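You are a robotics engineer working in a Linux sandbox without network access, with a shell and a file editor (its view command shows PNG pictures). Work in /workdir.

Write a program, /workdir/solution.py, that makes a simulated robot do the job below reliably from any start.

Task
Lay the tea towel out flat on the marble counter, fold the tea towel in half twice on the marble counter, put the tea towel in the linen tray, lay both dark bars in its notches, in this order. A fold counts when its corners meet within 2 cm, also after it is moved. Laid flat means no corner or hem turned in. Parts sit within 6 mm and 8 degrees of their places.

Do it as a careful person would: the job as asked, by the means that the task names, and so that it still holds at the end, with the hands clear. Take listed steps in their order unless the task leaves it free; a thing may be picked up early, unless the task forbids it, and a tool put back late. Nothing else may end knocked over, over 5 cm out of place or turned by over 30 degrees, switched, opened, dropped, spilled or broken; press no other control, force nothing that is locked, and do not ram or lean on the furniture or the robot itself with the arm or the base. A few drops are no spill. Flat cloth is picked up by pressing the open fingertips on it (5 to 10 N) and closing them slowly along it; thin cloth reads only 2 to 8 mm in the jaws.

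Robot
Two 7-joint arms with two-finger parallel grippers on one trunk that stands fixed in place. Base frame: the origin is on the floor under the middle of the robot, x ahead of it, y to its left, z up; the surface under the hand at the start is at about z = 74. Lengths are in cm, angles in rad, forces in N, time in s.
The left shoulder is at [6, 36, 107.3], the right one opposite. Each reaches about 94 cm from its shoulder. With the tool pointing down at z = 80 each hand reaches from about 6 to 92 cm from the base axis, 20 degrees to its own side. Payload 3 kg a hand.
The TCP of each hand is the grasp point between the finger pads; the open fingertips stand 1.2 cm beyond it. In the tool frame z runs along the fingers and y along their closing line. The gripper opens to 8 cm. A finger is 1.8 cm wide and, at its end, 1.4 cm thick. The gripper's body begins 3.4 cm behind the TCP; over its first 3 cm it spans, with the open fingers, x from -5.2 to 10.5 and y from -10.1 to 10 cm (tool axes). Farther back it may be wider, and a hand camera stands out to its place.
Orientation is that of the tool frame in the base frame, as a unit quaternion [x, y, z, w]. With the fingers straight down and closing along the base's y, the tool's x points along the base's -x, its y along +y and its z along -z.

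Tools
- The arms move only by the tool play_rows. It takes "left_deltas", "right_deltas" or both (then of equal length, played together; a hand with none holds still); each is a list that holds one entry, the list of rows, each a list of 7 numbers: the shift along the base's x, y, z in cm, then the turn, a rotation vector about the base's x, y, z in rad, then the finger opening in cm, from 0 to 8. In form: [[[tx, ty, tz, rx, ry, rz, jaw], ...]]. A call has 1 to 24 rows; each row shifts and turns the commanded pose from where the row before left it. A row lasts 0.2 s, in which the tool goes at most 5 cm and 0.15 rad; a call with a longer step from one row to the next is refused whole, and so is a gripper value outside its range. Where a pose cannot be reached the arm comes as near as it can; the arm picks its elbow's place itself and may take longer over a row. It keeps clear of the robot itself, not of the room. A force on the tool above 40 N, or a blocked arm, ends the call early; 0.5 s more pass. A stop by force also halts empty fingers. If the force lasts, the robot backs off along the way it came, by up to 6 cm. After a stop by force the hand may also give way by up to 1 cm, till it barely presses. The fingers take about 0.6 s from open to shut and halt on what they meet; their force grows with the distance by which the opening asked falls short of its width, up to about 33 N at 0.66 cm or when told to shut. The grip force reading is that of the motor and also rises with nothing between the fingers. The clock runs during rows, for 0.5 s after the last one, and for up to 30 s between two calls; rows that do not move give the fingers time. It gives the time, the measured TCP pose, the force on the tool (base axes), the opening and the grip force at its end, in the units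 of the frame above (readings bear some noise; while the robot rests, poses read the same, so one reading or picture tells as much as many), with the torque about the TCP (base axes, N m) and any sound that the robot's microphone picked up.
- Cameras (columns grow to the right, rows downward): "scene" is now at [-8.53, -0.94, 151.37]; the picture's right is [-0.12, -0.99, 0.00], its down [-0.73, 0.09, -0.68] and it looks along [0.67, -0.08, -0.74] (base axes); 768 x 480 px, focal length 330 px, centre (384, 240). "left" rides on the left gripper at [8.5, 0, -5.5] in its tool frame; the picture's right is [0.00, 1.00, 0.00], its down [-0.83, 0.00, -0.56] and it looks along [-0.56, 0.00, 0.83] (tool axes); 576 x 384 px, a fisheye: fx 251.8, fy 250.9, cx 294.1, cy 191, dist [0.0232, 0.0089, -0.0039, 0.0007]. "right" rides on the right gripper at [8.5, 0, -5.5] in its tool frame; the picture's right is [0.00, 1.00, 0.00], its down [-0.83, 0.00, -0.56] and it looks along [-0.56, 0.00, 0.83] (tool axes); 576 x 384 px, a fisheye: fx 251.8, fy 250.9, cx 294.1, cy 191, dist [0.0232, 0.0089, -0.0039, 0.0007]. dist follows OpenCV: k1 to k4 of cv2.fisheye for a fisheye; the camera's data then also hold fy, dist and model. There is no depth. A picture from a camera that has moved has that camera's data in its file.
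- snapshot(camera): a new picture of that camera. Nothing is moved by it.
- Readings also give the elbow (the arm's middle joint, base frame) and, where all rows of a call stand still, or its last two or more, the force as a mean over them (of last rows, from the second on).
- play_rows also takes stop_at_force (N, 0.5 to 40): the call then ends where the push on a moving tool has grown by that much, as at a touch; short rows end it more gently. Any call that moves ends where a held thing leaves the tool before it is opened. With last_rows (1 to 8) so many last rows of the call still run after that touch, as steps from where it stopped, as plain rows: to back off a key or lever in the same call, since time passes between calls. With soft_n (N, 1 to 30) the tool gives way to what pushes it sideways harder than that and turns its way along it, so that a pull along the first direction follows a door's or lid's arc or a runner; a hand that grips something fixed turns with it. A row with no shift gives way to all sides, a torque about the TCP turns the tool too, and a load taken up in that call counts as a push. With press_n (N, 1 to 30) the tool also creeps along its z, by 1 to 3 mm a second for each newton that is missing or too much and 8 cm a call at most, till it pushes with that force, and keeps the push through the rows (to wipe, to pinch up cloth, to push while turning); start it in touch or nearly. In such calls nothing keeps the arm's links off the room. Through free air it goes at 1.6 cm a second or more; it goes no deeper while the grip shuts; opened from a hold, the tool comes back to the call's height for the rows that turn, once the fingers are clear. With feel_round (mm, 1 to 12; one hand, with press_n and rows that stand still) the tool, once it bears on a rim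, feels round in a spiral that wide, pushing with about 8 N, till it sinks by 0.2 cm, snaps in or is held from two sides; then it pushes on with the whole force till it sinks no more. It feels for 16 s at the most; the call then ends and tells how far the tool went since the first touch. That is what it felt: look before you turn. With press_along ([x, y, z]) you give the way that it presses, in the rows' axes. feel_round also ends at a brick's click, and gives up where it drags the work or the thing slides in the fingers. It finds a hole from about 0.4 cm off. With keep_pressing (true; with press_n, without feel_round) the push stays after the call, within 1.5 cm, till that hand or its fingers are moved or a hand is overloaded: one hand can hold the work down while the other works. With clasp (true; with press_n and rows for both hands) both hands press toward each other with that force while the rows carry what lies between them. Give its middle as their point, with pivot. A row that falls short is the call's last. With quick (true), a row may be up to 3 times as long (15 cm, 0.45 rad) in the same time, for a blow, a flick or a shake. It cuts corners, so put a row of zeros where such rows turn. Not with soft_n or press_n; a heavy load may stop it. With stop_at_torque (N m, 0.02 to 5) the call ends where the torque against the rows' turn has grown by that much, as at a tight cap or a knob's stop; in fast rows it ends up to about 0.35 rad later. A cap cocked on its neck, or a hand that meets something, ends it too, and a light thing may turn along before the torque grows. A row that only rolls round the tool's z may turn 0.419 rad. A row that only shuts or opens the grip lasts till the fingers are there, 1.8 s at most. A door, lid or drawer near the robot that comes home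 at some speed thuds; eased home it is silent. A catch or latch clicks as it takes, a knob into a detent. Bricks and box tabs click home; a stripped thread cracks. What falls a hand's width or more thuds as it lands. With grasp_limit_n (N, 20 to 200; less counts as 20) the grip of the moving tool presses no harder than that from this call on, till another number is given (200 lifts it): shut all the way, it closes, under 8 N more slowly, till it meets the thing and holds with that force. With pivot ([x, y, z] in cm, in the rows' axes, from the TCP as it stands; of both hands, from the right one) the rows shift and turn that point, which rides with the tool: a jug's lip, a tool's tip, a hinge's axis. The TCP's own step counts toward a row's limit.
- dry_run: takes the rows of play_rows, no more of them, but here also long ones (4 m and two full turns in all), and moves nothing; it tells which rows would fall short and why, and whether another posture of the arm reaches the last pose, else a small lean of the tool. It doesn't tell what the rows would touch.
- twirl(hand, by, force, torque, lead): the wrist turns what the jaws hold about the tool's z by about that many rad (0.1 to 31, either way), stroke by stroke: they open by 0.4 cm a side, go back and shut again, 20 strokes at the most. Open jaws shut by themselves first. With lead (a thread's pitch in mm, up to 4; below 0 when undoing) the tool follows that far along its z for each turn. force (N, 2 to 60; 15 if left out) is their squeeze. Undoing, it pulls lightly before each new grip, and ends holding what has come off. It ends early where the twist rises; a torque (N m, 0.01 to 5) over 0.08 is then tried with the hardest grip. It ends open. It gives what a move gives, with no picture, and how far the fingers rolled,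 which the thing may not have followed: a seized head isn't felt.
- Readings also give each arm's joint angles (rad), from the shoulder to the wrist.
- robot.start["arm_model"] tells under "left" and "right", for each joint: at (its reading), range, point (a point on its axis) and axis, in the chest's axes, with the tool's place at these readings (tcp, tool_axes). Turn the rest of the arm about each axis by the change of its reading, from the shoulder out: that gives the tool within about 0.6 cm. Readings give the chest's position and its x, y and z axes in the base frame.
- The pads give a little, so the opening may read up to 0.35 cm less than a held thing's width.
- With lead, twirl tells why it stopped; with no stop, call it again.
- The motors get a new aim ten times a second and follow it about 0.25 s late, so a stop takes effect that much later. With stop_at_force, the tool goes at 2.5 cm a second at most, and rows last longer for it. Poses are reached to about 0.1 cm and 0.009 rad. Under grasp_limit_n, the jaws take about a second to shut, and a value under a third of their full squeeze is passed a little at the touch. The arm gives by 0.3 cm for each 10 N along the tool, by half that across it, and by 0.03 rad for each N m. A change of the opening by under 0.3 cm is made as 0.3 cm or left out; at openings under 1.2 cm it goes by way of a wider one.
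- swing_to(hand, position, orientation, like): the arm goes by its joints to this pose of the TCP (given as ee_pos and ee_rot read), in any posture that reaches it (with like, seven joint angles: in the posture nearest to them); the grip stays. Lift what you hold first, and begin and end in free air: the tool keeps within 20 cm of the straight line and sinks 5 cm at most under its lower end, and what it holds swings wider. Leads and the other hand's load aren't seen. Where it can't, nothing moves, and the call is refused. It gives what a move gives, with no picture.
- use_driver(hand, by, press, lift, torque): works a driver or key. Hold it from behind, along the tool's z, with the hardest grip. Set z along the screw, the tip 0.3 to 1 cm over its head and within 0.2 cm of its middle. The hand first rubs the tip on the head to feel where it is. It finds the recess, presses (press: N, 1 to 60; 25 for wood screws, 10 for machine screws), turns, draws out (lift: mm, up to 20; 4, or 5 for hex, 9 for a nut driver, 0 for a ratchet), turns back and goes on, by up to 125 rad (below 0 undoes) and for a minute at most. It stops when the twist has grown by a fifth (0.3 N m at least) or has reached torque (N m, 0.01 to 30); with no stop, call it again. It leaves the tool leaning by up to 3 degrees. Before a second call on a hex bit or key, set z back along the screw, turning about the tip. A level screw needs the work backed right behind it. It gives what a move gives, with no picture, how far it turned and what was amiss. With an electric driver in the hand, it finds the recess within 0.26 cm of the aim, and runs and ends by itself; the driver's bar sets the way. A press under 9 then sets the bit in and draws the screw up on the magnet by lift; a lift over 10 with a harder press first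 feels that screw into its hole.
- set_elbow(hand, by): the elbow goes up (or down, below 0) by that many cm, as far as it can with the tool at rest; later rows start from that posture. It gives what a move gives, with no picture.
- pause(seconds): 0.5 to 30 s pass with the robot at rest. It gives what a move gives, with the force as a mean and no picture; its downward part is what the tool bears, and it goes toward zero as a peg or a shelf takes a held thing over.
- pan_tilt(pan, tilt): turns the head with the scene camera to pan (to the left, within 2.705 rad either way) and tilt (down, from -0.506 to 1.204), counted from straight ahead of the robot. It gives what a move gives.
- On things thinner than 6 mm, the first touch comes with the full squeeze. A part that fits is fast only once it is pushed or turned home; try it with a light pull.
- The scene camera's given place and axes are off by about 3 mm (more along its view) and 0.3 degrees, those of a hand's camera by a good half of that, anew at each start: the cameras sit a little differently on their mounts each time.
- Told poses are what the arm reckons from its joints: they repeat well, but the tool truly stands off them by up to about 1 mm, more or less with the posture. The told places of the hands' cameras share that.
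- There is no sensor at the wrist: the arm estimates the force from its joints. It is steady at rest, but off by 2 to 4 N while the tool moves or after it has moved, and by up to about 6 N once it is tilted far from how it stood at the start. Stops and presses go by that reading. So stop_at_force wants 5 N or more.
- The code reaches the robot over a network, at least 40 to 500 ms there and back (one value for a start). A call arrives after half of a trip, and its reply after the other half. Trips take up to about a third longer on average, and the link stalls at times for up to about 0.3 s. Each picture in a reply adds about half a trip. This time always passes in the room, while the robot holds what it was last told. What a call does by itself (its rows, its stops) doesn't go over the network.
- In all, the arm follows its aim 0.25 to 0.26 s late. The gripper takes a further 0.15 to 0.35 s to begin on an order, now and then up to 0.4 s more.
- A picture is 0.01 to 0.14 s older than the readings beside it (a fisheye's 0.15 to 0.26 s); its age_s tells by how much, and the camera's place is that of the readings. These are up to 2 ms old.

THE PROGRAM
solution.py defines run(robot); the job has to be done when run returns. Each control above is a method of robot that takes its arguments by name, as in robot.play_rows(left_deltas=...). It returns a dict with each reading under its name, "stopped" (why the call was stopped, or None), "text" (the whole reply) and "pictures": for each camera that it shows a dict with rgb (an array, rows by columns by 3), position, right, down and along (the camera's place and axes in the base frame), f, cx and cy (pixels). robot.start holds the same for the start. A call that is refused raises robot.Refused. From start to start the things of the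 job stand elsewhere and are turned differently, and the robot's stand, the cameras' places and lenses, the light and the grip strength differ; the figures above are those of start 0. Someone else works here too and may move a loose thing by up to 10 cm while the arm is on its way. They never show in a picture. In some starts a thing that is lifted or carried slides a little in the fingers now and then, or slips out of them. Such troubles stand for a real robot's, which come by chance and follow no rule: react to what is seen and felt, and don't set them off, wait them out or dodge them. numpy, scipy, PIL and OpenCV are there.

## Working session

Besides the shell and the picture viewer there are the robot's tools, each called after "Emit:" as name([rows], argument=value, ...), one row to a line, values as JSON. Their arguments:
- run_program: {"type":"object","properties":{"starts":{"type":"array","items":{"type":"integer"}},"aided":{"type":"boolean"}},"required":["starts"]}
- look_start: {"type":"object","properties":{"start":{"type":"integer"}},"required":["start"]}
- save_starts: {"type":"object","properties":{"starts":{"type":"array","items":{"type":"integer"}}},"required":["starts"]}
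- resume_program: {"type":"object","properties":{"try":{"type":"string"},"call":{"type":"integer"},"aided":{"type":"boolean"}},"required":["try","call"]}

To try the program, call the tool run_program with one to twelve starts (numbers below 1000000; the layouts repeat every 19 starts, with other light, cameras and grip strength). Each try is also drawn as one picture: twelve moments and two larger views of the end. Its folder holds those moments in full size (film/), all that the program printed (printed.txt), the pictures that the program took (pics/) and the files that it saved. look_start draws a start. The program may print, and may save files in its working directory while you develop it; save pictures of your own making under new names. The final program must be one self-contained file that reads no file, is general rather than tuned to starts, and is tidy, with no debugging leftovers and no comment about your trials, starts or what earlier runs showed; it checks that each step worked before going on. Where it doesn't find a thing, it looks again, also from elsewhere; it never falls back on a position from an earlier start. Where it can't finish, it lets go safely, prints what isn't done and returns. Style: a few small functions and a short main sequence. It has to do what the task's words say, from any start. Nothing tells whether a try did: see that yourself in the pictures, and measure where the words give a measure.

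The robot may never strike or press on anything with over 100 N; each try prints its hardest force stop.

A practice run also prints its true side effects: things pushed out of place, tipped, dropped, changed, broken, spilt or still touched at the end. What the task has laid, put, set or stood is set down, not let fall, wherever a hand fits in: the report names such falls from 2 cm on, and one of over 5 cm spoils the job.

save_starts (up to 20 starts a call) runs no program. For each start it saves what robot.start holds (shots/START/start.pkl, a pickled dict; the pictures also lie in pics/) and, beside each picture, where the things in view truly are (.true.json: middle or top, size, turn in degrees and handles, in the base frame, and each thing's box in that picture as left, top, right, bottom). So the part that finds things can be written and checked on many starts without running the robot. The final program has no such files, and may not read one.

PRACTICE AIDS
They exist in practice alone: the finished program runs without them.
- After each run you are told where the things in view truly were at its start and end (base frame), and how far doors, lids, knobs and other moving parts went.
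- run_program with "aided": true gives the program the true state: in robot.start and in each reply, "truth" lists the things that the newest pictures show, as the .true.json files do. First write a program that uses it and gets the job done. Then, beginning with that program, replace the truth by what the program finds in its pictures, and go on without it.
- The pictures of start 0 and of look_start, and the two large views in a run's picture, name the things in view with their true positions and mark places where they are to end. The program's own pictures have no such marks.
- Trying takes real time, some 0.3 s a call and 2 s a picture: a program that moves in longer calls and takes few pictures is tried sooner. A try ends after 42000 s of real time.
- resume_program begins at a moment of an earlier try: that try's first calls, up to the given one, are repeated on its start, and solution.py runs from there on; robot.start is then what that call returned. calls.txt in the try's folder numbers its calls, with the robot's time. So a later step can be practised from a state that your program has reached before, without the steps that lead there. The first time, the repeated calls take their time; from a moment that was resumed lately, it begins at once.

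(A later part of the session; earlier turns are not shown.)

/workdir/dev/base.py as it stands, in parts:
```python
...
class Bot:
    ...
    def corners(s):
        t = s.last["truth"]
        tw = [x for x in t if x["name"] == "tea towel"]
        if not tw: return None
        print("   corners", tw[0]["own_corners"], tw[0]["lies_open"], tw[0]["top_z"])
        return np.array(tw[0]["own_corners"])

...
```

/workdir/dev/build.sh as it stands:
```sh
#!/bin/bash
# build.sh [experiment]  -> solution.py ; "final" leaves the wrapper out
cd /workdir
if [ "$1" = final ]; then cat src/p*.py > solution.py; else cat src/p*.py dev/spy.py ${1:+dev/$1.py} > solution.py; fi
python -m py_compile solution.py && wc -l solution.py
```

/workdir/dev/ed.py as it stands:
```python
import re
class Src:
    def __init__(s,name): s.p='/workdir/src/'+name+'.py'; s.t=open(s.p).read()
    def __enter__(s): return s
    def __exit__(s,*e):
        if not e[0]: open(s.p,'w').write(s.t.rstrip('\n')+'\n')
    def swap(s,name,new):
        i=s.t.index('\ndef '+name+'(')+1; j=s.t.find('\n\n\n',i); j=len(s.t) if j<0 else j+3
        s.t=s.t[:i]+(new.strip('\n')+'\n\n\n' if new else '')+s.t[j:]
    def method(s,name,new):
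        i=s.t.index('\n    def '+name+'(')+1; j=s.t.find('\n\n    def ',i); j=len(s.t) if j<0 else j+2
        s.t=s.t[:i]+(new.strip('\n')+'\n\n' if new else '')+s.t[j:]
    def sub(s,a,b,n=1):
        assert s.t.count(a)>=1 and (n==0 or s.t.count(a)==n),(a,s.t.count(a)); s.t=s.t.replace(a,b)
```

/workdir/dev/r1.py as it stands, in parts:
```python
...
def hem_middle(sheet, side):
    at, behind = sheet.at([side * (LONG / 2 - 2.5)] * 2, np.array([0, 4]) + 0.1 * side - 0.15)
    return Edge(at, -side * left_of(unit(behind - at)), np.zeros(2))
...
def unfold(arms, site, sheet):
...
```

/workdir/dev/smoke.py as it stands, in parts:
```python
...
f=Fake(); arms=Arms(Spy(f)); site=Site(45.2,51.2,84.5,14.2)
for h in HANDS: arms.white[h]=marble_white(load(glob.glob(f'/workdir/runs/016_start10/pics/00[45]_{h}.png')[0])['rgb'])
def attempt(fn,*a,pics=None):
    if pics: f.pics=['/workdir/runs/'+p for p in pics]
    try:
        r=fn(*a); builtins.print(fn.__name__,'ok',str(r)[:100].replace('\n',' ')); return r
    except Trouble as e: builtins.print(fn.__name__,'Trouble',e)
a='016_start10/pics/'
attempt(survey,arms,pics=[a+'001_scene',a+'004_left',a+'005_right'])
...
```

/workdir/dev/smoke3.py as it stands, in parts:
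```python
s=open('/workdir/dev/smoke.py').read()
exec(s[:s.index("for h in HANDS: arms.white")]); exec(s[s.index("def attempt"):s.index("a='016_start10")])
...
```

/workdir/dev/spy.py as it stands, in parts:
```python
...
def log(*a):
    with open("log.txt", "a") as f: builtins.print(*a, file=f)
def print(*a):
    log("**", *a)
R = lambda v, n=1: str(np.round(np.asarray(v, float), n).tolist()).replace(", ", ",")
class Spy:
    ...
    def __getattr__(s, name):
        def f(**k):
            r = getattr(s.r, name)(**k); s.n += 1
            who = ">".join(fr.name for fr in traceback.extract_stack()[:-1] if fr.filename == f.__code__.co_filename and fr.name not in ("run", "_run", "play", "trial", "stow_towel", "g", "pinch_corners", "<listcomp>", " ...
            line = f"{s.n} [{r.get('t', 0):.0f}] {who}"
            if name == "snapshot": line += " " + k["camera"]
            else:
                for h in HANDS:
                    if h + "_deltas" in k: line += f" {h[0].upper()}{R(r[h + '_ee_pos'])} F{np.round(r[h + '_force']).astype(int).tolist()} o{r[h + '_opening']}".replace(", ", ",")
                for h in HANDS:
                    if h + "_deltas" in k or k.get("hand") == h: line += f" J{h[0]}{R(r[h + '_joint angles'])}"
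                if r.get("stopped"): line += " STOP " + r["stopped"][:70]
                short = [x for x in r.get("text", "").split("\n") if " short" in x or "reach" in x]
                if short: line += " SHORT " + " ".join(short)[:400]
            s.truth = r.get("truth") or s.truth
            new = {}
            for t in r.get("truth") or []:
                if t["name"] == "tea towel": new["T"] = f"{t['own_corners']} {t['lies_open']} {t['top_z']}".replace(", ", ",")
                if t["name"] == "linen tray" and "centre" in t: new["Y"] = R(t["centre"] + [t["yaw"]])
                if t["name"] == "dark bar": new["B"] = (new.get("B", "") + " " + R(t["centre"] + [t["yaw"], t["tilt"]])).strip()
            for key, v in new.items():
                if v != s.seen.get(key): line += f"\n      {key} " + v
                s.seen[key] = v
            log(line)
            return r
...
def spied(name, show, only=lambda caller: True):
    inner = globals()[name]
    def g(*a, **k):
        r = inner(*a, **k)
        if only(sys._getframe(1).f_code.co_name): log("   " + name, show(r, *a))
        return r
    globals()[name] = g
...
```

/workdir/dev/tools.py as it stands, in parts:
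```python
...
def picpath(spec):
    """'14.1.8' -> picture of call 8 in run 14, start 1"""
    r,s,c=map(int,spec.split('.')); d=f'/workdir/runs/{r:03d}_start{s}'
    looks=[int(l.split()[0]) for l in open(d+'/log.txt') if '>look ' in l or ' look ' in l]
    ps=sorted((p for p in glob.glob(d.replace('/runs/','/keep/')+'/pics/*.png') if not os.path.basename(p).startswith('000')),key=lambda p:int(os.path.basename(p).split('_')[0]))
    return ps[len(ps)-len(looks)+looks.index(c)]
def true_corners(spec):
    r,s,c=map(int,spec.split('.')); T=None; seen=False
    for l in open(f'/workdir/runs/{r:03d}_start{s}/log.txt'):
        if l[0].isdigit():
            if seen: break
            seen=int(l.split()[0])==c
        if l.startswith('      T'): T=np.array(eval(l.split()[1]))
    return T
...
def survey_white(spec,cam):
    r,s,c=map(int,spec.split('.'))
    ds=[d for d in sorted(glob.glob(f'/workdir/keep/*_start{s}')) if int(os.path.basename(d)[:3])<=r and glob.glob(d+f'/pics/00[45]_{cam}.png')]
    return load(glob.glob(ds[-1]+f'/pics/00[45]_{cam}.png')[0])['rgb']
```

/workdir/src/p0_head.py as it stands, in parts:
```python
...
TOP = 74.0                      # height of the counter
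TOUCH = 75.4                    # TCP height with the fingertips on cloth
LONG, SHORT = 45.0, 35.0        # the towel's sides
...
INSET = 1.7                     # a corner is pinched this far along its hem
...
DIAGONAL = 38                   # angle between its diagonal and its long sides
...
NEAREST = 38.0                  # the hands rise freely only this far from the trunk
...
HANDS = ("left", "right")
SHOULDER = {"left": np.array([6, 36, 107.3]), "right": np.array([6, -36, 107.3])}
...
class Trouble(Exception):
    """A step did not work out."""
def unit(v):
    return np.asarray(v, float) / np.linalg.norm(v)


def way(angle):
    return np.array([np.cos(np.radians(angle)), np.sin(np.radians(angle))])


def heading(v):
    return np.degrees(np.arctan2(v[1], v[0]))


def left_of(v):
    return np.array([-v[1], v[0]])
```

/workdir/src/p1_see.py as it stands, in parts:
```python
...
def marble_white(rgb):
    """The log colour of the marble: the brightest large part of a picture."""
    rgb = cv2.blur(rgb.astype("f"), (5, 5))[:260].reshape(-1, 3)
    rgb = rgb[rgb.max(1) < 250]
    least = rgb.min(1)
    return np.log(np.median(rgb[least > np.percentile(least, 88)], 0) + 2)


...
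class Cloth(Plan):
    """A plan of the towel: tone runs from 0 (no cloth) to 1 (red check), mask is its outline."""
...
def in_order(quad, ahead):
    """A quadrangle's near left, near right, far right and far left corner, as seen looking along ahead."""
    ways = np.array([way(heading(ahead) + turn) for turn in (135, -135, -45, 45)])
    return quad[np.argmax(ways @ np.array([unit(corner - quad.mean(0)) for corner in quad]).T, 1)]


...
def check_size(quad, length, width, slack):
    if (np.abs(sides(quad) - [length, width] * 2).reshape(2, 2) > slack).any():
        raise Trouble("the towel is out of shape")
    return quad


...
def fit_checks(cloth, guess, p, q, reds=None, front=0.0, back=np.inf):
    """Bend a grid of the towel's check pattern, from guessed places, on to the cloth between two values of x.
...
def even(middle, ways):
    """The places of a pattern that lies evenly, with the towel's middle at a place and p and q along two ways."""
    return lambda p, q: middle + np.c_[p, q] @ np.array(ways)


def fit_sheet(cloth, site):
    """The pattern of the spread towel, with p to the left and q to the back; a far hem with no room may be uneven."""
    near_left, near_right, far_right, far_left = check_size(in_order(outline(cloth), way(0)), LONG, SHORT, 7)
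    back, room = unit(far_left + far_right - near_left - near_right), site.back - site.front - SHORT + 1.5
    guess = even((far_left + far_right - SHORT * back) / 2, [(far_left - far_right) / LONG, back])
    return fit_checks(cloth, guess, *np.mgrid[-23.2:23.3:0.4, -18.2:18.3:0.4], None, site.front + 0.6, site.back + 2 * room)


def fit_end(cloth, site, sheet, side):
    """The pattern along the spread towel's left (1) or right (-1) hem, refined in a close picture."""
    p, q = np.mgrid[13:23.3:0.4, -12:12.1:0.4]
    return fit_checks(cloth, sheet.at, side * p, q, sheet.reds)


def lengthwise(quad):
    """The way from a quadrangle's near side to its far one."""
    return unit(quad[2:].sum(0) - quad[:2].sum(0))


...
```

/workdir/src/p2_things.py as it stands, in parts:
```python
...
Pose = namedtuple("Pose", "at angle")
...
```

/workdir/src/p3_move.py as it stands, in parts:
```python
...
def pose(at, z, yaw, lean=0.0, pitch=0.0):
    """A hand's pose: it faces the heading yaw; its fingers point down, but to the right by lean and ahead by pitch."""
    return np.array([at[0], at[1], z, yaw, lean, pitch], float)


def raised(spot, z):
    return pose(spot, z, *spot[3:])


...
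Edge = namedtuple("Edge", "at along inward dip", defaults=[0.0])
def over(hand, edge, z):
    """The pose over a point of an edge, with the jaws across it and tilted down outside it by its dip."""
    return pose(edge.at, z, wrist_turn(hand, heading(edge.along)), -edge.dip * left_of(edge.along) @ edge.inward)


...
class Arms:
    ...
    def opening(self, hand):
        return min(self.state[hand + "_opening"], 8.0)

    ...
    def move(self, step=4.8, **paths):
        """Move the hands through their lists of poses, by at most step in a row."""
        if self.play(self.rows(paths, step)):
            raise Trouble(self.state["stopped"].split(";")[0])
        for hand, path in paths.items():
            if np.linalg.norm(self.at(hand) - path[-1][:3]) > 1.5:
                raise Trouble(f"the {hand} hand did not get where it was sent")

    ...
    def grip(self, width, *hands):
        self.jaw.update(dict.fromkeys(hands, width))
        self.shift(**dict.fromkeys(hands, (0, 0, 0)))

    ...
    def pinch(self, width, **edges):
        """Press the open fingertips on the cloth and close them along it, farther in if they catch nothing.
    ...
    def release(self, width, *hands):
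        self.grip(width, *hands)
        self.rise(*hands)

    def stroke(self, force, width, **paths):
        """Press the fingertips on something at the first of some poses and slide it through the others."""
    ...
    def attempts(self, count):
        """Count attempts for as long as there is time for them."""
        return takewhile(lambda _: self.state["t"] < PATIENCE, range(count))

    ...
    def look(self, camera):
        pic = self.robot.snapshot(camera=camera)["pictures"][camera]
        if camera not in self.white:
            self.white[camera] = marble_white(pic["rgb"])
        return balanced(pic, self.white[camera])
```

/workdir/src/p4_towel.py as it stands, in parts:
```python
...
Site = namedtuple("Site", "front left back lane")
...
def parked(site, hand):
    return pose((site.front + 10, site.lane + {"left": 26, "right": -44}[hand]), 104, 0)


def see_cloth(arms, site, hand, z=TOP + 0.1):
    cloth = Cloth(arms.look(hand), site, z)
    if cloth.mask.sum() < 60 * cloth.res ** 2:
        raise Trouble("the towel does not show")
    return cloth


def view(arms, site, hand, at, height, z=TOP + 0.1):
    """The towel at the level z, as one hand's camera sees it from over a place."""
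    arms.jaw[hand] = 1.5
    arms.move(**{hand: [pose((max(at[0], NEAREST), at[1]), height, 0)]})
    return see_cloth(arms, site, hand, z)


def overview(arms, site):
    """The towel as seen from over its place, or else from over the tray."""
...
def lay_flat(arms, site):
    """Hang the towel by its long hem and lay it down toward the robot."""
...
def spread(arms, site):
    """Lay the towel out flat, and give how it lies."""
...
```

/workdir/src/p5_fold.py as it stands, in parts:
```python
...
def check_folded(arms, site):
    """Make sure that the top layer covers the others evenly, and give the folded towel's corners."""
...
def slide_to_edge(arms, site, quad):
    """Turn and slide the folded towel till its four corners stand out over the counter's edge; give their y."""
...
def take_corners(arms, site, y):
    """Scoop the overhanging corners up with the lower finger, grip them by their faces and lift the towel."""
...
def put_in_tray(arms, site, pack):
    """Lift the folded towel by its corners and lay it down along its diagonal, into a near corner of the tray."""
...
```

```bash
cd /workdir; python3 - <<'E'
import sys; sys.path.insert(0,'dev')
from ed import Src
with Src('p0_head') as s:
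    s.sub('SKEW = 0.7                      # of the spread towel, with which its layers come out even',
          'SKEW = 1.9                      # of the spread towel, with which its layers come out even\nDROP = 16.2                     # from a hand that holds the first fold to the hems')
    s.sub('OVERHANG = 4.0                  # of the folded towel\'s corner, to take it by its faces\n','')
    s.sub('HANDS = ("left", "right")\n','HANDS = ("left", "right")\nSIDE = {"left": 1, "right": -1}\n')
with Src('p1_see') as s:
    s.sub('''    return np.array([outer, top.at(side * LONG / 2, side * SHORT / 2)]), top.misfit
''','''    return outer, top.at(side * LONG / 2, side * SHORT / 2), top.misfit
''')
    s.swap('fit_layers','''def fit_top(cloth, reds, outer):
    """The pattern of the twice folded towel's top layer, next to the outermost point of its open corner."""
    guess = even(outer + (SHORT / 2 + 0.4, LONG / 2 + 0.6), [way(-90), way(180)])
    return fit_checks(cloth, guess, *np.mgrid[13:22:0.4, 9:17:0.4], reds)


def fit_flap(cloth, reds):
    """The pattern of the once folded towel's top layer."""
    quad = check_size(in_order(outline(cloth), way(0)), LONG, SHORT / 2, 4)
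    guess = even(quad[2:].mean(0), [unit(quad[3] - quad[2]), lengthwise(quad)])
    return fit_checks(cloth, guess, *np.mgrid[-21.7:21.8:0.4, -15.5:-3:0.4], reds)
''')
    s.sub('''def outline(cloth, beyond=0.0):''','''def outermost(cloth):
    """How far the folded towel's layers reach toward the robot and to the right, at that corner."""
    points = cloth.points(cloth.mask)
    return np.percentile(points[np.linalg.norm(points - points[points.sum(1).argmin()], axis=1) < 6], 1, axis=0)


def outline(cloth, beyond=0.0):''')
with Src('p4_towel') as s:
    s.sub('for hand, side in zip(HANDS, (1, -1))}','for hand, side in SIDE.items()}')
    s.sub('way(-50 * np.sign(SHOULDER[hand][1]))','way(-50 * SIDE[hand])')
with Src('p5_fold') as s:
    s.swap('see_pack','''def hem_middle(sheet, side):
    """Where the left (1) or the right (-1) short hem is pinched for the first fold."""
    at, behind = sheet.at([side * (LONG / 2 - 2.5)] * 2, np.array([0, 4]) + 0.1 * side - 0.1)
    return Edge(at, -side * left_of(unit(behind - at)), np.zeros(2))
''')
    s.sub('''    edges = {}
    for hand, side in zip(HANDS, (1, -1)):
        at, behind = sheet.at([side * (LONG / 2 - 2.5)] * 2, np.array([0, 4]) + 0.25 * side)
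        edges[hand] = Edge(at, -side * left_of(unit(behind - at)), np.zeros(2))
    arms.jaw.update(left=4.8, right=4.8)
    arms.move(**{hand: [over(hand, edge, 92)] for hand, edge in edges.items()})
    arms.pinch(4.8, **edges)
''','''    arms.jaw.update(left=4.8, right=4.8)
    arms.move(**{hand: [over(hand, hem_middle(sheet, side), z) for z in (92, 88)] for hand, side in SIDE.items()})
    arms.pinch(4.8, **{hand: hem_middle(fit_end(Cloth(arms.look(hand), site), sheet, side), side) for hand, side in SIDE.items()})
''')
    s.swap('fold_again','''def swing_path(left, right, shift):
    """The way from the fold's left end round the front to its right end, which it misses by a shift."""
    middle, half = (left + right) / 2, np.linalg.norm(left - right) / 2
    arc = ((0, 0.975, 5, 10), (25, 0.9, 8, 2), (60, 0.85, 10, 0), (110, 0.85, 10, -4), (140, 0.9, 8, -14),
           (160, 0.965, 5.5, -21), (179, 1.015, 3.8, -25))
    return [pose(middle + share * half * way(90 + turn) + shift * min(turn / 160, 1), TOP + height, turn - 90, lean)
            for turn, share, height, lean in arc]


def see_corners(arms, site, z):
    """A plan of the place where the corners are to meet, taken while the left hand holds the towel."""
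    with suppress(Trouble):
        arms.move(right=[pose((max(site.front + 6, NEAREST), site.lane - 36), 97, 0)])
    cloth = see_cloth(arms, site, "right", z)
    arms.move(right=[parked(site, "right")])
    return cloth


def with_mate(corner, fold):
    """A corner, and the one that is as much too short as it is too long for a fold held at that place."""
    return np.array([corner, (2 * (fold[0] - DROP) - corner[0], corner[1])])


def fold_again(arms, site, reds, slack):
    """Let go of the fold's right end and swing its left end on to it, anew while that brings the corners closer.

    Tell whether they meet within the slack. If they do not, this fold is opened again.
    """
    left, right = arms.at("left")[:2], arms.at("right")[:2]
    arms.release(6, "right")
    lower = with_mate(outermost(see_corners(arms, site, TOP + 0.3)) + 0.2, right)
    shift, back = np.zeros(2), []
    for _ in range(3):
        path = swing_path(left, right, shift)
        arms.move(step=2.5, left=back + path[3 * bool(back):])
        cloth = see_corners(arms, site, TOP + 0.8)
        top = fit_top(cloth, reds, outermost(cloth))
        upper = with_mate(top.at(LONG / 2, SHORT / 2) - 0.35, arms.at("left"))
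        miss = lower.mean(0) + (0, 0.3) - upper.mean(0)
        if np.linalg.norm(miss) < 0.6:
            break
        shift, back = shift + np.clip(0.85 * miss, -1.5, 1.5), path[-2:1:-1]
    meet = top.misfit < 0.075 and pdist(np.vstack([lower, upper, outermost(cloth) + 0.1])).max() < slack
    if not meet:
        arms.move(step=2.5, left=path[-2::-1] + [pose(left, TOP + 3.8, -90, 25)])
    arms.release(6, "left")
    return meet
''')
    s.swap('brush','''def unfold(arms, site, reds):
    """Pinch the once folded towel's top layer by its corners and lay the towel out again."""
    top = fit_flap(overview(arms, site), reds)
    edges = {hand: Edge(top.at(side * (LONG / 2 - INSET), 3 - SHORT / 2), way(-90 * side), np.zeros(2))
             for hand, side in SIDE.items()}
    arms.move(**{hand: [over(hand, edge, 92)] for hand, edge in edges.items()})
    arms.pinch(4.2, **edges)
    lay_flat(arms, site)
''')
    s.swap('check_folded','')
    s.sub('''def see_tray(arms''','''def see_pack(arms, site, hand, at, inward, z=TOP + 0.7):
    """A plan of the twice folded towel and its corners, as seen looking inward from its short open end."""
    cloth = view(arms, site, hand, at, z + 24, z)
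    return cloth, check_size(in_order(outline(cloth, site.front + 0.9), inward), SHORT / 2, LONG / 2, 2.5)


def see_tray(arms''')
    s.swap('slide_to_edge','''def slide_to_edge(arms, site, quad, overhang):
    """Turn and slide the folded towel till its open corner stands out over the counter's edge; give its corners."""
    goal = np.array([site.front - overhang - 0.3, site.lane - 9])
    for slack in (0.6, 0.6, 0.7, 0.9):
        corner, inward = quad[0], unit(quad[2] - quad[0])
        turn = heading(inward) / 2
        if abs(corner[0] - site.front + overhang) < slack and abs(turn) < 7 * slack:
            return quad
        arms.stroke(8, 8, left=(pose(corner + 12 * inward, TOUCH, turn), pose(goal + 12 * way(0), TOUCH, -turn)))
        _, quad = see_pack(arms, site, "left", goal + 14 * way(0), way(DIAGONAL))
    raise Trouble("the towel does not slide to the edge")
''')
    s.sub('''    """Scoop the overhanging corners up with the lower finger, grip them by their faces and lift the towel."""''',
          '''    """Scoop the overhanging corners up with the lower finger, and lift the towel if the grip has all four."""''')
    s.sub('''    if arms.opening("right") < 0.37:
        arms.grip(4, "right")
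        arms.move(step=2, right=[raised(entry, 82)])
        raise Trouble("the grip missed the corners")
    arms.move(step=2.5, right=[at(0, 81, path[0][4] - 10), at(5, 93, 20), at(14, 104, 0)])
''','''    if arms.opening("right") < 0.37:
        arms.grip(4, "right")
        arms.move(step=2, right=[raised(entry, 82)])
        arms.move(right=[at(8, 94, 0), parked(site, "right")])
        return False
    arms.move(step=2.5, right=[at(0, 81, path[0][4] - 10), at(5, 93, 20), at(14, 104, 0)])
    return True
''')
    s.sub('''def put_in_tray(arms, site, pack):''','''def put_in_tray(arms, site):''')
    s.sub('''    y = slide_to_edge(arms, site, pack)
    tray, _ = see_tray(arms, site)
    take_corners(arms, site, y)
''','''    _, quad = see_pack(arms, site, "left", (site.front + 12, site.lane - 11), way(90))
    for overhang in (4, 5, 4):
        quad = slide_to_edge(arms, site, quad, overhang)
        tray, _ = see_tray(arms, site)
        if take_corners(arms, site, quad[0, 1]):
            break
    else:
        raise Trouble("the grip misses the corners")
''')
    s.sub('''    for _ in arms.attempts(TRIES):
        try:
            fold_once(arms, site, spread(arms, site))
            fold_again(arms, site)
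            put_in_tray(arms, site, check_folded(arms, site))
            return check_stowed(arms, site)
''','''    for done in arms.attempts(TRIES):
        try:
            sheet = spread(arms, site)
            fold_once(arms, site, sheet)
            if fold_again(arms, site, sheet.reds, 1.6 + 0.05 * done):
                put_in_tray(arms, site)
                return check_stowed(arms, site)
            print("Opening the towel again: its corners do not meet")
            unfold(arms, site, sheet.reds)
''')
with Src('p0_head') as s:
    s.sub('from scipy.spatial.transform','from scipy.spatial.distance import pdist\nfrom scipy.spatial.transform')
with Src('p1_see') as s:
    s.sub('def fit_end(cloth, site, sheet, side):','def fit_end(cloth, sheet, side):')
E
cat >> dev/spy.py <<'E'
def _truth(robot):
    return np.array([t for t in robot.truth if t["name"] == "tea towel"][0]["own_corners"])
_fo, _pd, _wm, _sc, _ft, _hm = fold_once, pdist, with_mate, see_corners, fit_top, hem_middle
def fold_once(arms, site, sheet):
    global ORDER, ROBOT
    ROBOT = arms.robot
    if ROBOT.truth:
        S = _truth(ROBOT); A, B = S[:, 0].argsort()[:2], S[:, 0].argsort()[2:]
        nl, nr = A[np.argsort(-S[A, 1])]; fl, fr = B[np.argsort(-S[B, 1])]; ORDER = [fr, nr, nl, fl]
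        log("   flat", R(S[ORDER]), sheet.reds)
    return _fo(arms, site, sheet)
def see_corners(arms, site, z):
    c = _sc(arms, site, z)
    if ROBOT.truth: log("   peek", "strip" if z < TOP + .5 else "swing", R(_truth(ROBOT)[ORDER]), R(arms.at("left")), R(outermost(c), 2))
    return c
def pdist(points):
    log("   gap", round(_pd(points).max(), 2), R(points, 2)); return _pd(points)
spied("with_mate", lambda r, *a: R(r, 2))
spied("fit_top", lambda r, *a: f"{r.misfit:.3f}")
spied("hem_middle", lambda r, sheet, side: f"{side} {R(r.at, 2)}", lambda c: True)
_cs = check_stowed
def check_stowed(arms, site):
    try: _cs(arms, site)
    finally:
        if ROBOT.truth: log("   peek tray", R(_truth(ROBOT)[ORDER]), "[0,0,0] [0,0]")
E
cat > dev/f3.py <<'E'
TRIES, ROUNDS = 3, 6
def lay_bars(arms, site): pass
E
cat > dev/smoke4.py <<'E'
s=open('/workdir/dev/smoke.py').read()
exec(s[:s.index("for h in HANDS: arms.white")]); exec(s[s.index("def attempt"):s.index("a='016_start10")])
site=Site(40.3,47,79,13)
for h in HANDS: arms.white[h]=marble_white(survey_white('81.306.62',h))
P=lambda *c:[picpath('81.306.%d'%k) for k in c]
arms.robot.truth=[{'name':'tea towel','own_corners':true_corners('81.306.62')}]
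f.pics=P(62); sh=fit_sheet(Cloth(arms.look('left'),site),site)
f.pics=P(64,65); attempt(fold_once,arms,site,sh)
f.pics=P(76,81,87,93); attempt(fold_again,arms,site,sh.reds,1.6)
f.pics=P(64,65); attempt(fold_once,arms,site,sh)
f.pics=P(76,81,87,93); attempt(fold_again,arms,site,sh.reds,0.6)
f.pics=P(107); attempt(unfold,arms,site,sh.reds)
def box(c,a): return np.array([c+u*11.25*way(a)+v*8.75*way(a+90) for u,v in ((-1,1),(-1,-1),(1,-1),(1,1))])
n=[0]
def see_pack(arms,site,hand,at,inward,z=74.5):
    return view(arms,site,hand,at,100,z), box(np.array([at[0]+.3,site.lane-11]),heading(inward))
see_tray=lambda *a:(Pose(np.array([73.,-37]),0),None)
attempt(put_in_tray,arms,site); f.hold=.3; attempt(put_in_tray,arms,site)
E
dev/build.sh f3; grep "look" runs/081_start306/log.txt | sed -n 14,20p | cut -c1-70; python3 dev/smoke4.py; grep "^   [a-z]" /tmp/log.txt | cut -c1-160 | grep -v "hem_middle\|peek\|flat"
```

```text
1460 solution.py
39 [0] spread>spread_by_corner>pinch_mate>look right
54 [0] spread>overview>view>see_cloth>look left
62 [0] spread>overview>view>see_cloth>look left
64 [0] fold_once>look left
65 [0] fold_once>look right
76 [0] peek>look right
81 [0] peek>look right
fold_once ok None
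fold_again ok True
fold_once ok None
fold_again ok False
unfold ok None
put_in_tray ok None
put_in_tray Trouble the grip misses the corners
   in_order [[44.4,33.6],[42.5,-11.1],[76.5,-11.4],[78.6,33.6]] sides [44.8,34.0,45.1,34.2]
   fit_sheet U 0.66 skew 0.80 std 0.054 flaw 0.17 tips [0.1,-0.2,-0.5,0.3] sides [45.6,34.6,45.4,35.1] quad [[44.2,34.0],[42.6,-11.6],[77.2,-12.1],[79.3,33.3]]
   with_mate [[44.7,-10.4],[44.5,-10.4]]
   fit_top 0.042
   with_mate [[44.47,-9.49],[44.02,-9.49]]
   fit_top 0.041
   with_mate [[44.85,-10.07],[44.24,-10.07]]
   gap 1.28 [[44.7,-10.4],[44.5,-10.4],[44.85,-10.07],[44.24,-10.07],[45.0,-11.1]]
   with_mate [[44.7,-10.4],[44.5,-10.4]]
   fit_top 0.042
   with_mate [[44.47,-9.49],[44.02,-9.49]]
   fit_top 0.041
   with_mate [[44.85,-10.07],[44.24,-10.07]]
   gap 1.28 [[44.7,-10.4],[44.5,-10.4],[44.85,-10.07],[44.24,-10.07],[45.0,-11.1]]
   in_order [[45.0,34.1],[46.1,-11.0],[63.2,-11.0],[62.8,34.9]] sides [45.1,17.1,45.9,17.8]
```

```bash
cd /workdir; wc -l src/*.py solution.py; cat src/p0_head.py src/p5_fold.py
```

```text
    61 src/p0_head.py
   318 src/p1_see.py
   144 src/p2_things.py
   199 src/p3_move.py
   339 src/p4_towel.py
   191 src/p5_fold.py
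   112 src/p6_bars.py
  1460 solution.py
  2824 total
"""Spread a tea towel, fold it twice, put it in the linen tray and lay two bars across it.

Lengths are in cm and angles in degrees, in the robot's base frame.
"""
from collections import namedtuple
from contextlib import suppress
from itertools import product, takewhile

import cv2
import numpy as np
from scipy import ndimage
from scipy.optimize import least_squares, minimize
from scipy.spatial.distance import pdist
from scipy.spatial.transform import Rotation

TOP = 74.0                      # height of the counter
TOUCH = 75.4                    # TCP height with the fingertips on cloth
LONG, SHORT = 45.0, 35.0        # the towel's sides
STRIPE = 1.765                  # width of its stripes
PUSH = 10                       # N with which the fingertips bear on cloth
CLEAR = 0.10                    # the worst misfit of a corner that lies open
INSET = 1.7                     # a corner is pinched this far along its hem
SPAN = 41.2                     # between the hands when they hold a long hem taut
SKEW = 1.9                      # of the spread towel, with which its layers come out even
DROP = 16.2                     # from a hand that holds the first fold to the hems
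DIAGONAL = 38                   # angle between its diagonal and its long sides
TRAY = (28.0, 22.8)             # outer size of the tray
RIM, END_WALL = 78.6, 77.3      # heights of its notched walls and of its end walls
NOTCH, NOTCH_FLOOR = 6.0, 77.3  # how far the notches lie from its middle, and their height
BAR = (24.4, 1.6)               # length and thickness of a bar
GRIP_HEIGHT = 1.5               # of the TCP over a held bar's underside
TRIES, ROUNDS = 8, 14           # fresh starts with the towel, and rounds of looking and acting in a step
PATIENCE = 3000                 # seconds after which the towel is given up
NEAREST = 38.0                  # the hands rise freely only this far from the trunk
CRAMPED = 40.0                  # and pinch well only this far from their shoulders
HANDS = ("left", "right")
SIDE = {"left": 1, "right": -1}
SHOULDER = {"left": np.array([6, 36, 107.3]), "right": np.array([6, -36, 107.3])}
MID_YAW = {"left": -65, "right": 35}    # the middle of each wrist's turning range
POSTURE = [0, 0, 0, 2.3, 0, 1, 0]       # joint angles with the elbow up
DOWN = Rotation.from_quat([0, 1, 0, 0])


class Trouble(Exception):
    """A step did not work out."""


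def unit(v):
    return np.asarray(v, float) / np.linalg.norm(v)


def way(angle):
    return np.array([np.cos(np.radians(angle)), np.sin(np.radians(angle))])


def heading(v):
    return np.degrees(np.arctan2(v[1], v[0]))


def left_of(v):
    return np.array([-v[1], v[0]])


# ---------------------------------------------------------------- folding

def hem_middle(sheet, side):
    """Where the left (1) or the right (-1) short hem is pinched for the first fold."""
    at, behind = sheet.at([side * (LONG / 2 - 2.5)] * 2, np.array([0, 4]) + 0.1 * side - 0.1)
    return Edge(at, -side * left_of(unit(behind - at)), np.zeros(2))


def fold_once(arms, site, sheet):
    """Lift the towel by the middles of its short hems and lay it down doubled, with its open side to the robot.

    Its hems come up over the counter's edge, which keeps their corners from turning under.
    """
    arms.jaw.update(left=4.8, right=4.8)
    arms.move(**{hand: [over(hand, hem_middle(sheet, side), z) for z in (92, 88)] for hand, side in SIDE.items()})
    arms.pinch(4.8, **{hand: hem_middle(fit_end(Cloth(arms.look(hand), site), sheet, side), side) for hand, side in SIDE.items()})
    left, right = arms.at("left"), arms.at("right")
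    span, edge, x = np.linalg.norm(left - right), site.front, site.front + 20.5
    arms.move(step=3, **abreast(site.lane, span, ((left[0] + right[0]) / 2, 94), (edge - 4, 94)))
    arms.rest(1)
    arms.move(step=2.5, **abreast(site.lane, span, (edge - 4, 89.5), (edge + 3, 89.5), (edge + 10, 87, 10),
                                  (x - 6, 81, 25), (x - 3.5, 77.7, 25), (x, 77.6, 25)))


def swing_path(left, right, shift):
    """The way from the fold's left end round the front to its right end, which it misses by a shift."""
    middle, half = (left + right) / 2, np.linalg.norm(left - right) / 2
    arc = ((0, 0.975, 5, 10), (25, 0.9, 8, 2), (60, 0.85, 10, 0), (110, 0.85, 10, -4), (140, 0.9, 8, -14),
           (160, 0.965, 5.5, -21), (179, 1.015, 3.8, -25))
    return [pose(middle + share * half * way(90 + turn) + shift * min(turn / 160, 1), TOP + height, turn - 90, lean)
            for turn, share, height, lean in arc]


def see_corners(arms, site, z):
    """A plan of the place where the corners are to meet, taken while the left hand holds the towel."""
    with suppress(Trouble):
        arms.move(right=[pose((max(site.front + 6, NEAREST), site.lane - 36), 97, 0)])
    cloth = see_cloth(arms, site, "right", z)
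    arms.move(right=[parked(site, "right")])
    return cloth


def with_mate(corner, fold):
    """A corner, and the one that is as much too short as it is too long for a fold held at that place."""
    return np.array([corner, (2 * (fold[0] - DROP) - corner[0], corner[1])])


def fold_again(arms, site, reds, slack):
    """Let go of the fold's right end and swing its left end on to it, anew while that brings the corners closer.

    Tell whether they meet within the slack. If they do not, this fold is opened again.
    """
    left, right = arms.at("left")[:2], arms.at("right")[:2]
    arms.release(6, "right")
    lower = with_mate(outermost(see_corners(arms, site, TOP + 0.3)) + 0.2, right)
    shift, back = np.zeros(2), []
    for _ in range(3):
        path = swing_path(left, right, shift)
        arms.move(step=2.5, left=back + path[3 * bool(back):])
        cloth = see_corners(arms, site, TOP + 0.8)
        top = fit_top(cloth, reds, outermost(cloth))
        upper = with_mate(top.at(LONG / 2, SHORT / 2) - 0.35, arms.at("left"))
        miss = lower.mean(0) + (0, 0.3) - upper.mean(0)
        if np.linalg.norm(miss) < 0.6:
            break
        shift, back = shift + np.clip(0.85 * miss, -1.5, 1.5), path[-2:1:-1]
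    meet = top.misfit < 0.075 and pdist(np.vstack([lower, upper, outermost(cloth) + 0.1])).max() < slack
    if not meet:
        arms.move(step=2.5, left=path[-2::-1] + [pose(left, TOP + 3.8, -90, 25)])
    arms.release(6, "left")
    return meet


def unfold(arms, site, reds):
    """Pinch the once folded towel's top layer by its corners and lay the towel out again."""
    top = fit_flap(overview(arms, site), reds)
    edges = {hand: Edge(top.at(side * (LONG / 2 - INSET), 3 - SHORT / 2), way(-90 * side), np.zeros(2))
             for hand, side in SIDE.items()}
    arms.move(**{hand: [over(hand, edge, 92)] for hand, edge in edges.items()})
    arms.pinch(4.2, **edges)
    lay_flat(arms, site)


# ---------------------------------------------------------------- into the tray

def see_pack(arms, site, hand, at, inward, z=TOP + 0.7):
    """A plan of the twice folded towel and its corners, as seen looking inward from its short open end."""
    cloth = view(arms, site, hand, at, z + 24, z)
    return cloth, check_size(in_order(outline(cloth, site.front + 0.9), inward), SHORT / 2, LONG / 2, 2.5)


def see_tray(arms, site, looks=0):
    """The tray's pose and the picture that shows it, from other places after many looks."""
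    arms.jaw["right"] = 8
    for x, y in np.roll([(11, -86), (11, -78), (11, -94), (20, -86)], -max(looks - 4, 0), 0):
        arms.move(right=[pose((site.front + x, site.left + y), 106, 0)])
        pic = arms.look("right")
        for tray in find_boxes(pic, site, TRAY_BOX):
            return tray, pic
    raise Trouble("the tray does not show")


def slide_to_edge(arms, site, quad, overhang):
    """Turn and slide the folded towel till its open corner stands out over the counter's edge; give its corners."""
    goal = np.array([site.front - overhang - 0.3, site.lane - 9])
    for slack in (0.6, 0.6, 0.7, 0.9):
        corner, inward = quad[0], unit(quad[2] - quad[0])
        turn = heading(inward) / 2
        if abs(corner[0] - site.front + overhang) < slack and abs(turn) < 7 * slack:
            return quad
        arms.stroke(8, 8, left=(pose(corner + 12 * inward, TOUCH, turn), pose(goal + 12 * way(0), TOUCH, -turn)))
        _, quad = see_pack(arms, site, "left", goal + 14 * way(0), way(DIAGONAL))
    raise Trouble("the towel does not slide to the edge")


def scoop_pose(site, y, back, down, width):
    """The pose with the lower fingertip so far back and down from the counter's edge, and the upper one over the cloth.

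    The hand lies as flat as the trunk lets it.
    """
    lean = np.clip(3.5 * (site.front - max(back, 1.9) - 18), 25, 65)
    fingers, upward = way(lean - 90), way(lean)
    tip = np.array([site.front - back, TOP - min(down, max(width * upward[1] - 2.1, 0.3))])
    x, z = tip - 1.2 * fingers + width / 2 * upward
    return pose((x, y), z, 90, lean)


def take_corners(arms, site, y):
    """Scoop the overhanging corners up with the lower finger, and lift the towel if the grip has all four."""
    scoop = np.array([(1.0, 4.4, 8), (1.1, 3.4, 7), (1.5, 2.3, 6), (1.9, 1.3, 5), (1.9, 0.5, 4),
                      (1.2, 0.3, 3.4), (0.6, 0.2, 2.8), (0.6, 0, 2), (0.6, -0.1, 1.4)])
    entry, path = scoop_pose(site, y, 4.5, 4.4, 8), [scoop_pose(site, y, *row) for row in scoop]
    at = lambda x, z, lean: pose((site.front + x, y), z, 90, lean)
    arms.jaw["right"] = 8
    arms.move(left=[parked(site, "left")] * 2, right=[at(8, 94, 0), raised(entry, 82)])
    arms.move(step=2, right=[entry, path[0]])
    arms.play({"right": np.c_[np.diff(path, axis=0)[:, :3], np.zeros((len(path) - 1, 3)), scoop[1:, 2]]})
    arms.grip(0, "right")
    if arms.opening("right") < 0.37:
        arms.grip(4, "right")
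        arms.move(step=2, right=[raised(entry, 82)])
        arms.move(right=[at(8, 94, 0), parked(site, "right")])
        return False
    arms.move(step=2.5, right=[at(0, 81, path[0][4] - 10), at(5, 93, 20), at(14, 104, 0)])
    return True


def put_in_tray(arms, site):
    """Lift the folded towel by its corners and lay it down along its diagonal, into a near corner of the tray."""
    _, quad = see_pack(arms, site, "left", (site.front + 12, site.lane - 11), way(90))
    for overhang in (4, 5, 4):
        quad = slide_to_edge(arms, site, quad, overhang)
        tray, _ = see_tray(arms, site)
        if take_corners(arms, site, quad[0, 1]):
            break
    else:
        raise Trouble("the grip misses the corners")
    toward = tray.angle - DIAGONAL
    at = lambda ahead, aside, z, lean=0: pose(tray.at + ahead * way(toward) + aside * way(toward + 90), z, toward + 90, lean)
    arms.move(step=3, right=[at(15.5, 0, 105.5)])
    arms.rest(1)
    arms.move(step=2, right=[at(15, 0, 102), at(15, 0, 99), at(11.5, -1.5, 93), at(3.5, -3.5, 86), at(-3.5, -2.5, 82, 15)])
    arms.feel(10, right=[at(-9, -0.5, 79.4, 20)])
    arms.release(4, "right")


def check_stowed(arms, site):
    """Make sure that the towel lies neatly folded in the tray."""
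    tray, _ = see_tray(arms, site)
    cloth, quad = see_pack(arms, site, "right", tray.at - (2, 0), way(tray.angle), TOP + 1.5)
    if np.linalg.norm(quad.mean(0) - tray.at) > 3.5 or fit_pack(cloth, quad).misfit > 0.09:
        raise Trouble("the towel does not lie neatly in the tray")


def stow_towel(arms, site):
    """Spread the towel, fold it twice and put it in the tray, starting over where a step goes wrong."""
    for done in arms.attempts(TRIES):
        try:
            sheet = spread(arms, site)
            fold_once(arms, site, sheet)
            if fold_again(arms, site, sheet.reds, 1.6 + 0.05 * done):
                put_in_tray(arms, site)
                return check_stowed(arms, site)
            print("Opening the towel again: its corners do not meet")
            unfold(arms, site, sheet.reds)
        except Trouble as trouble:
            print("Starting over with the towel:", trouble)
            put_down(arms, site)
    raise Trouble("the towel is not folded and in the tray, and no bar is laid")
```

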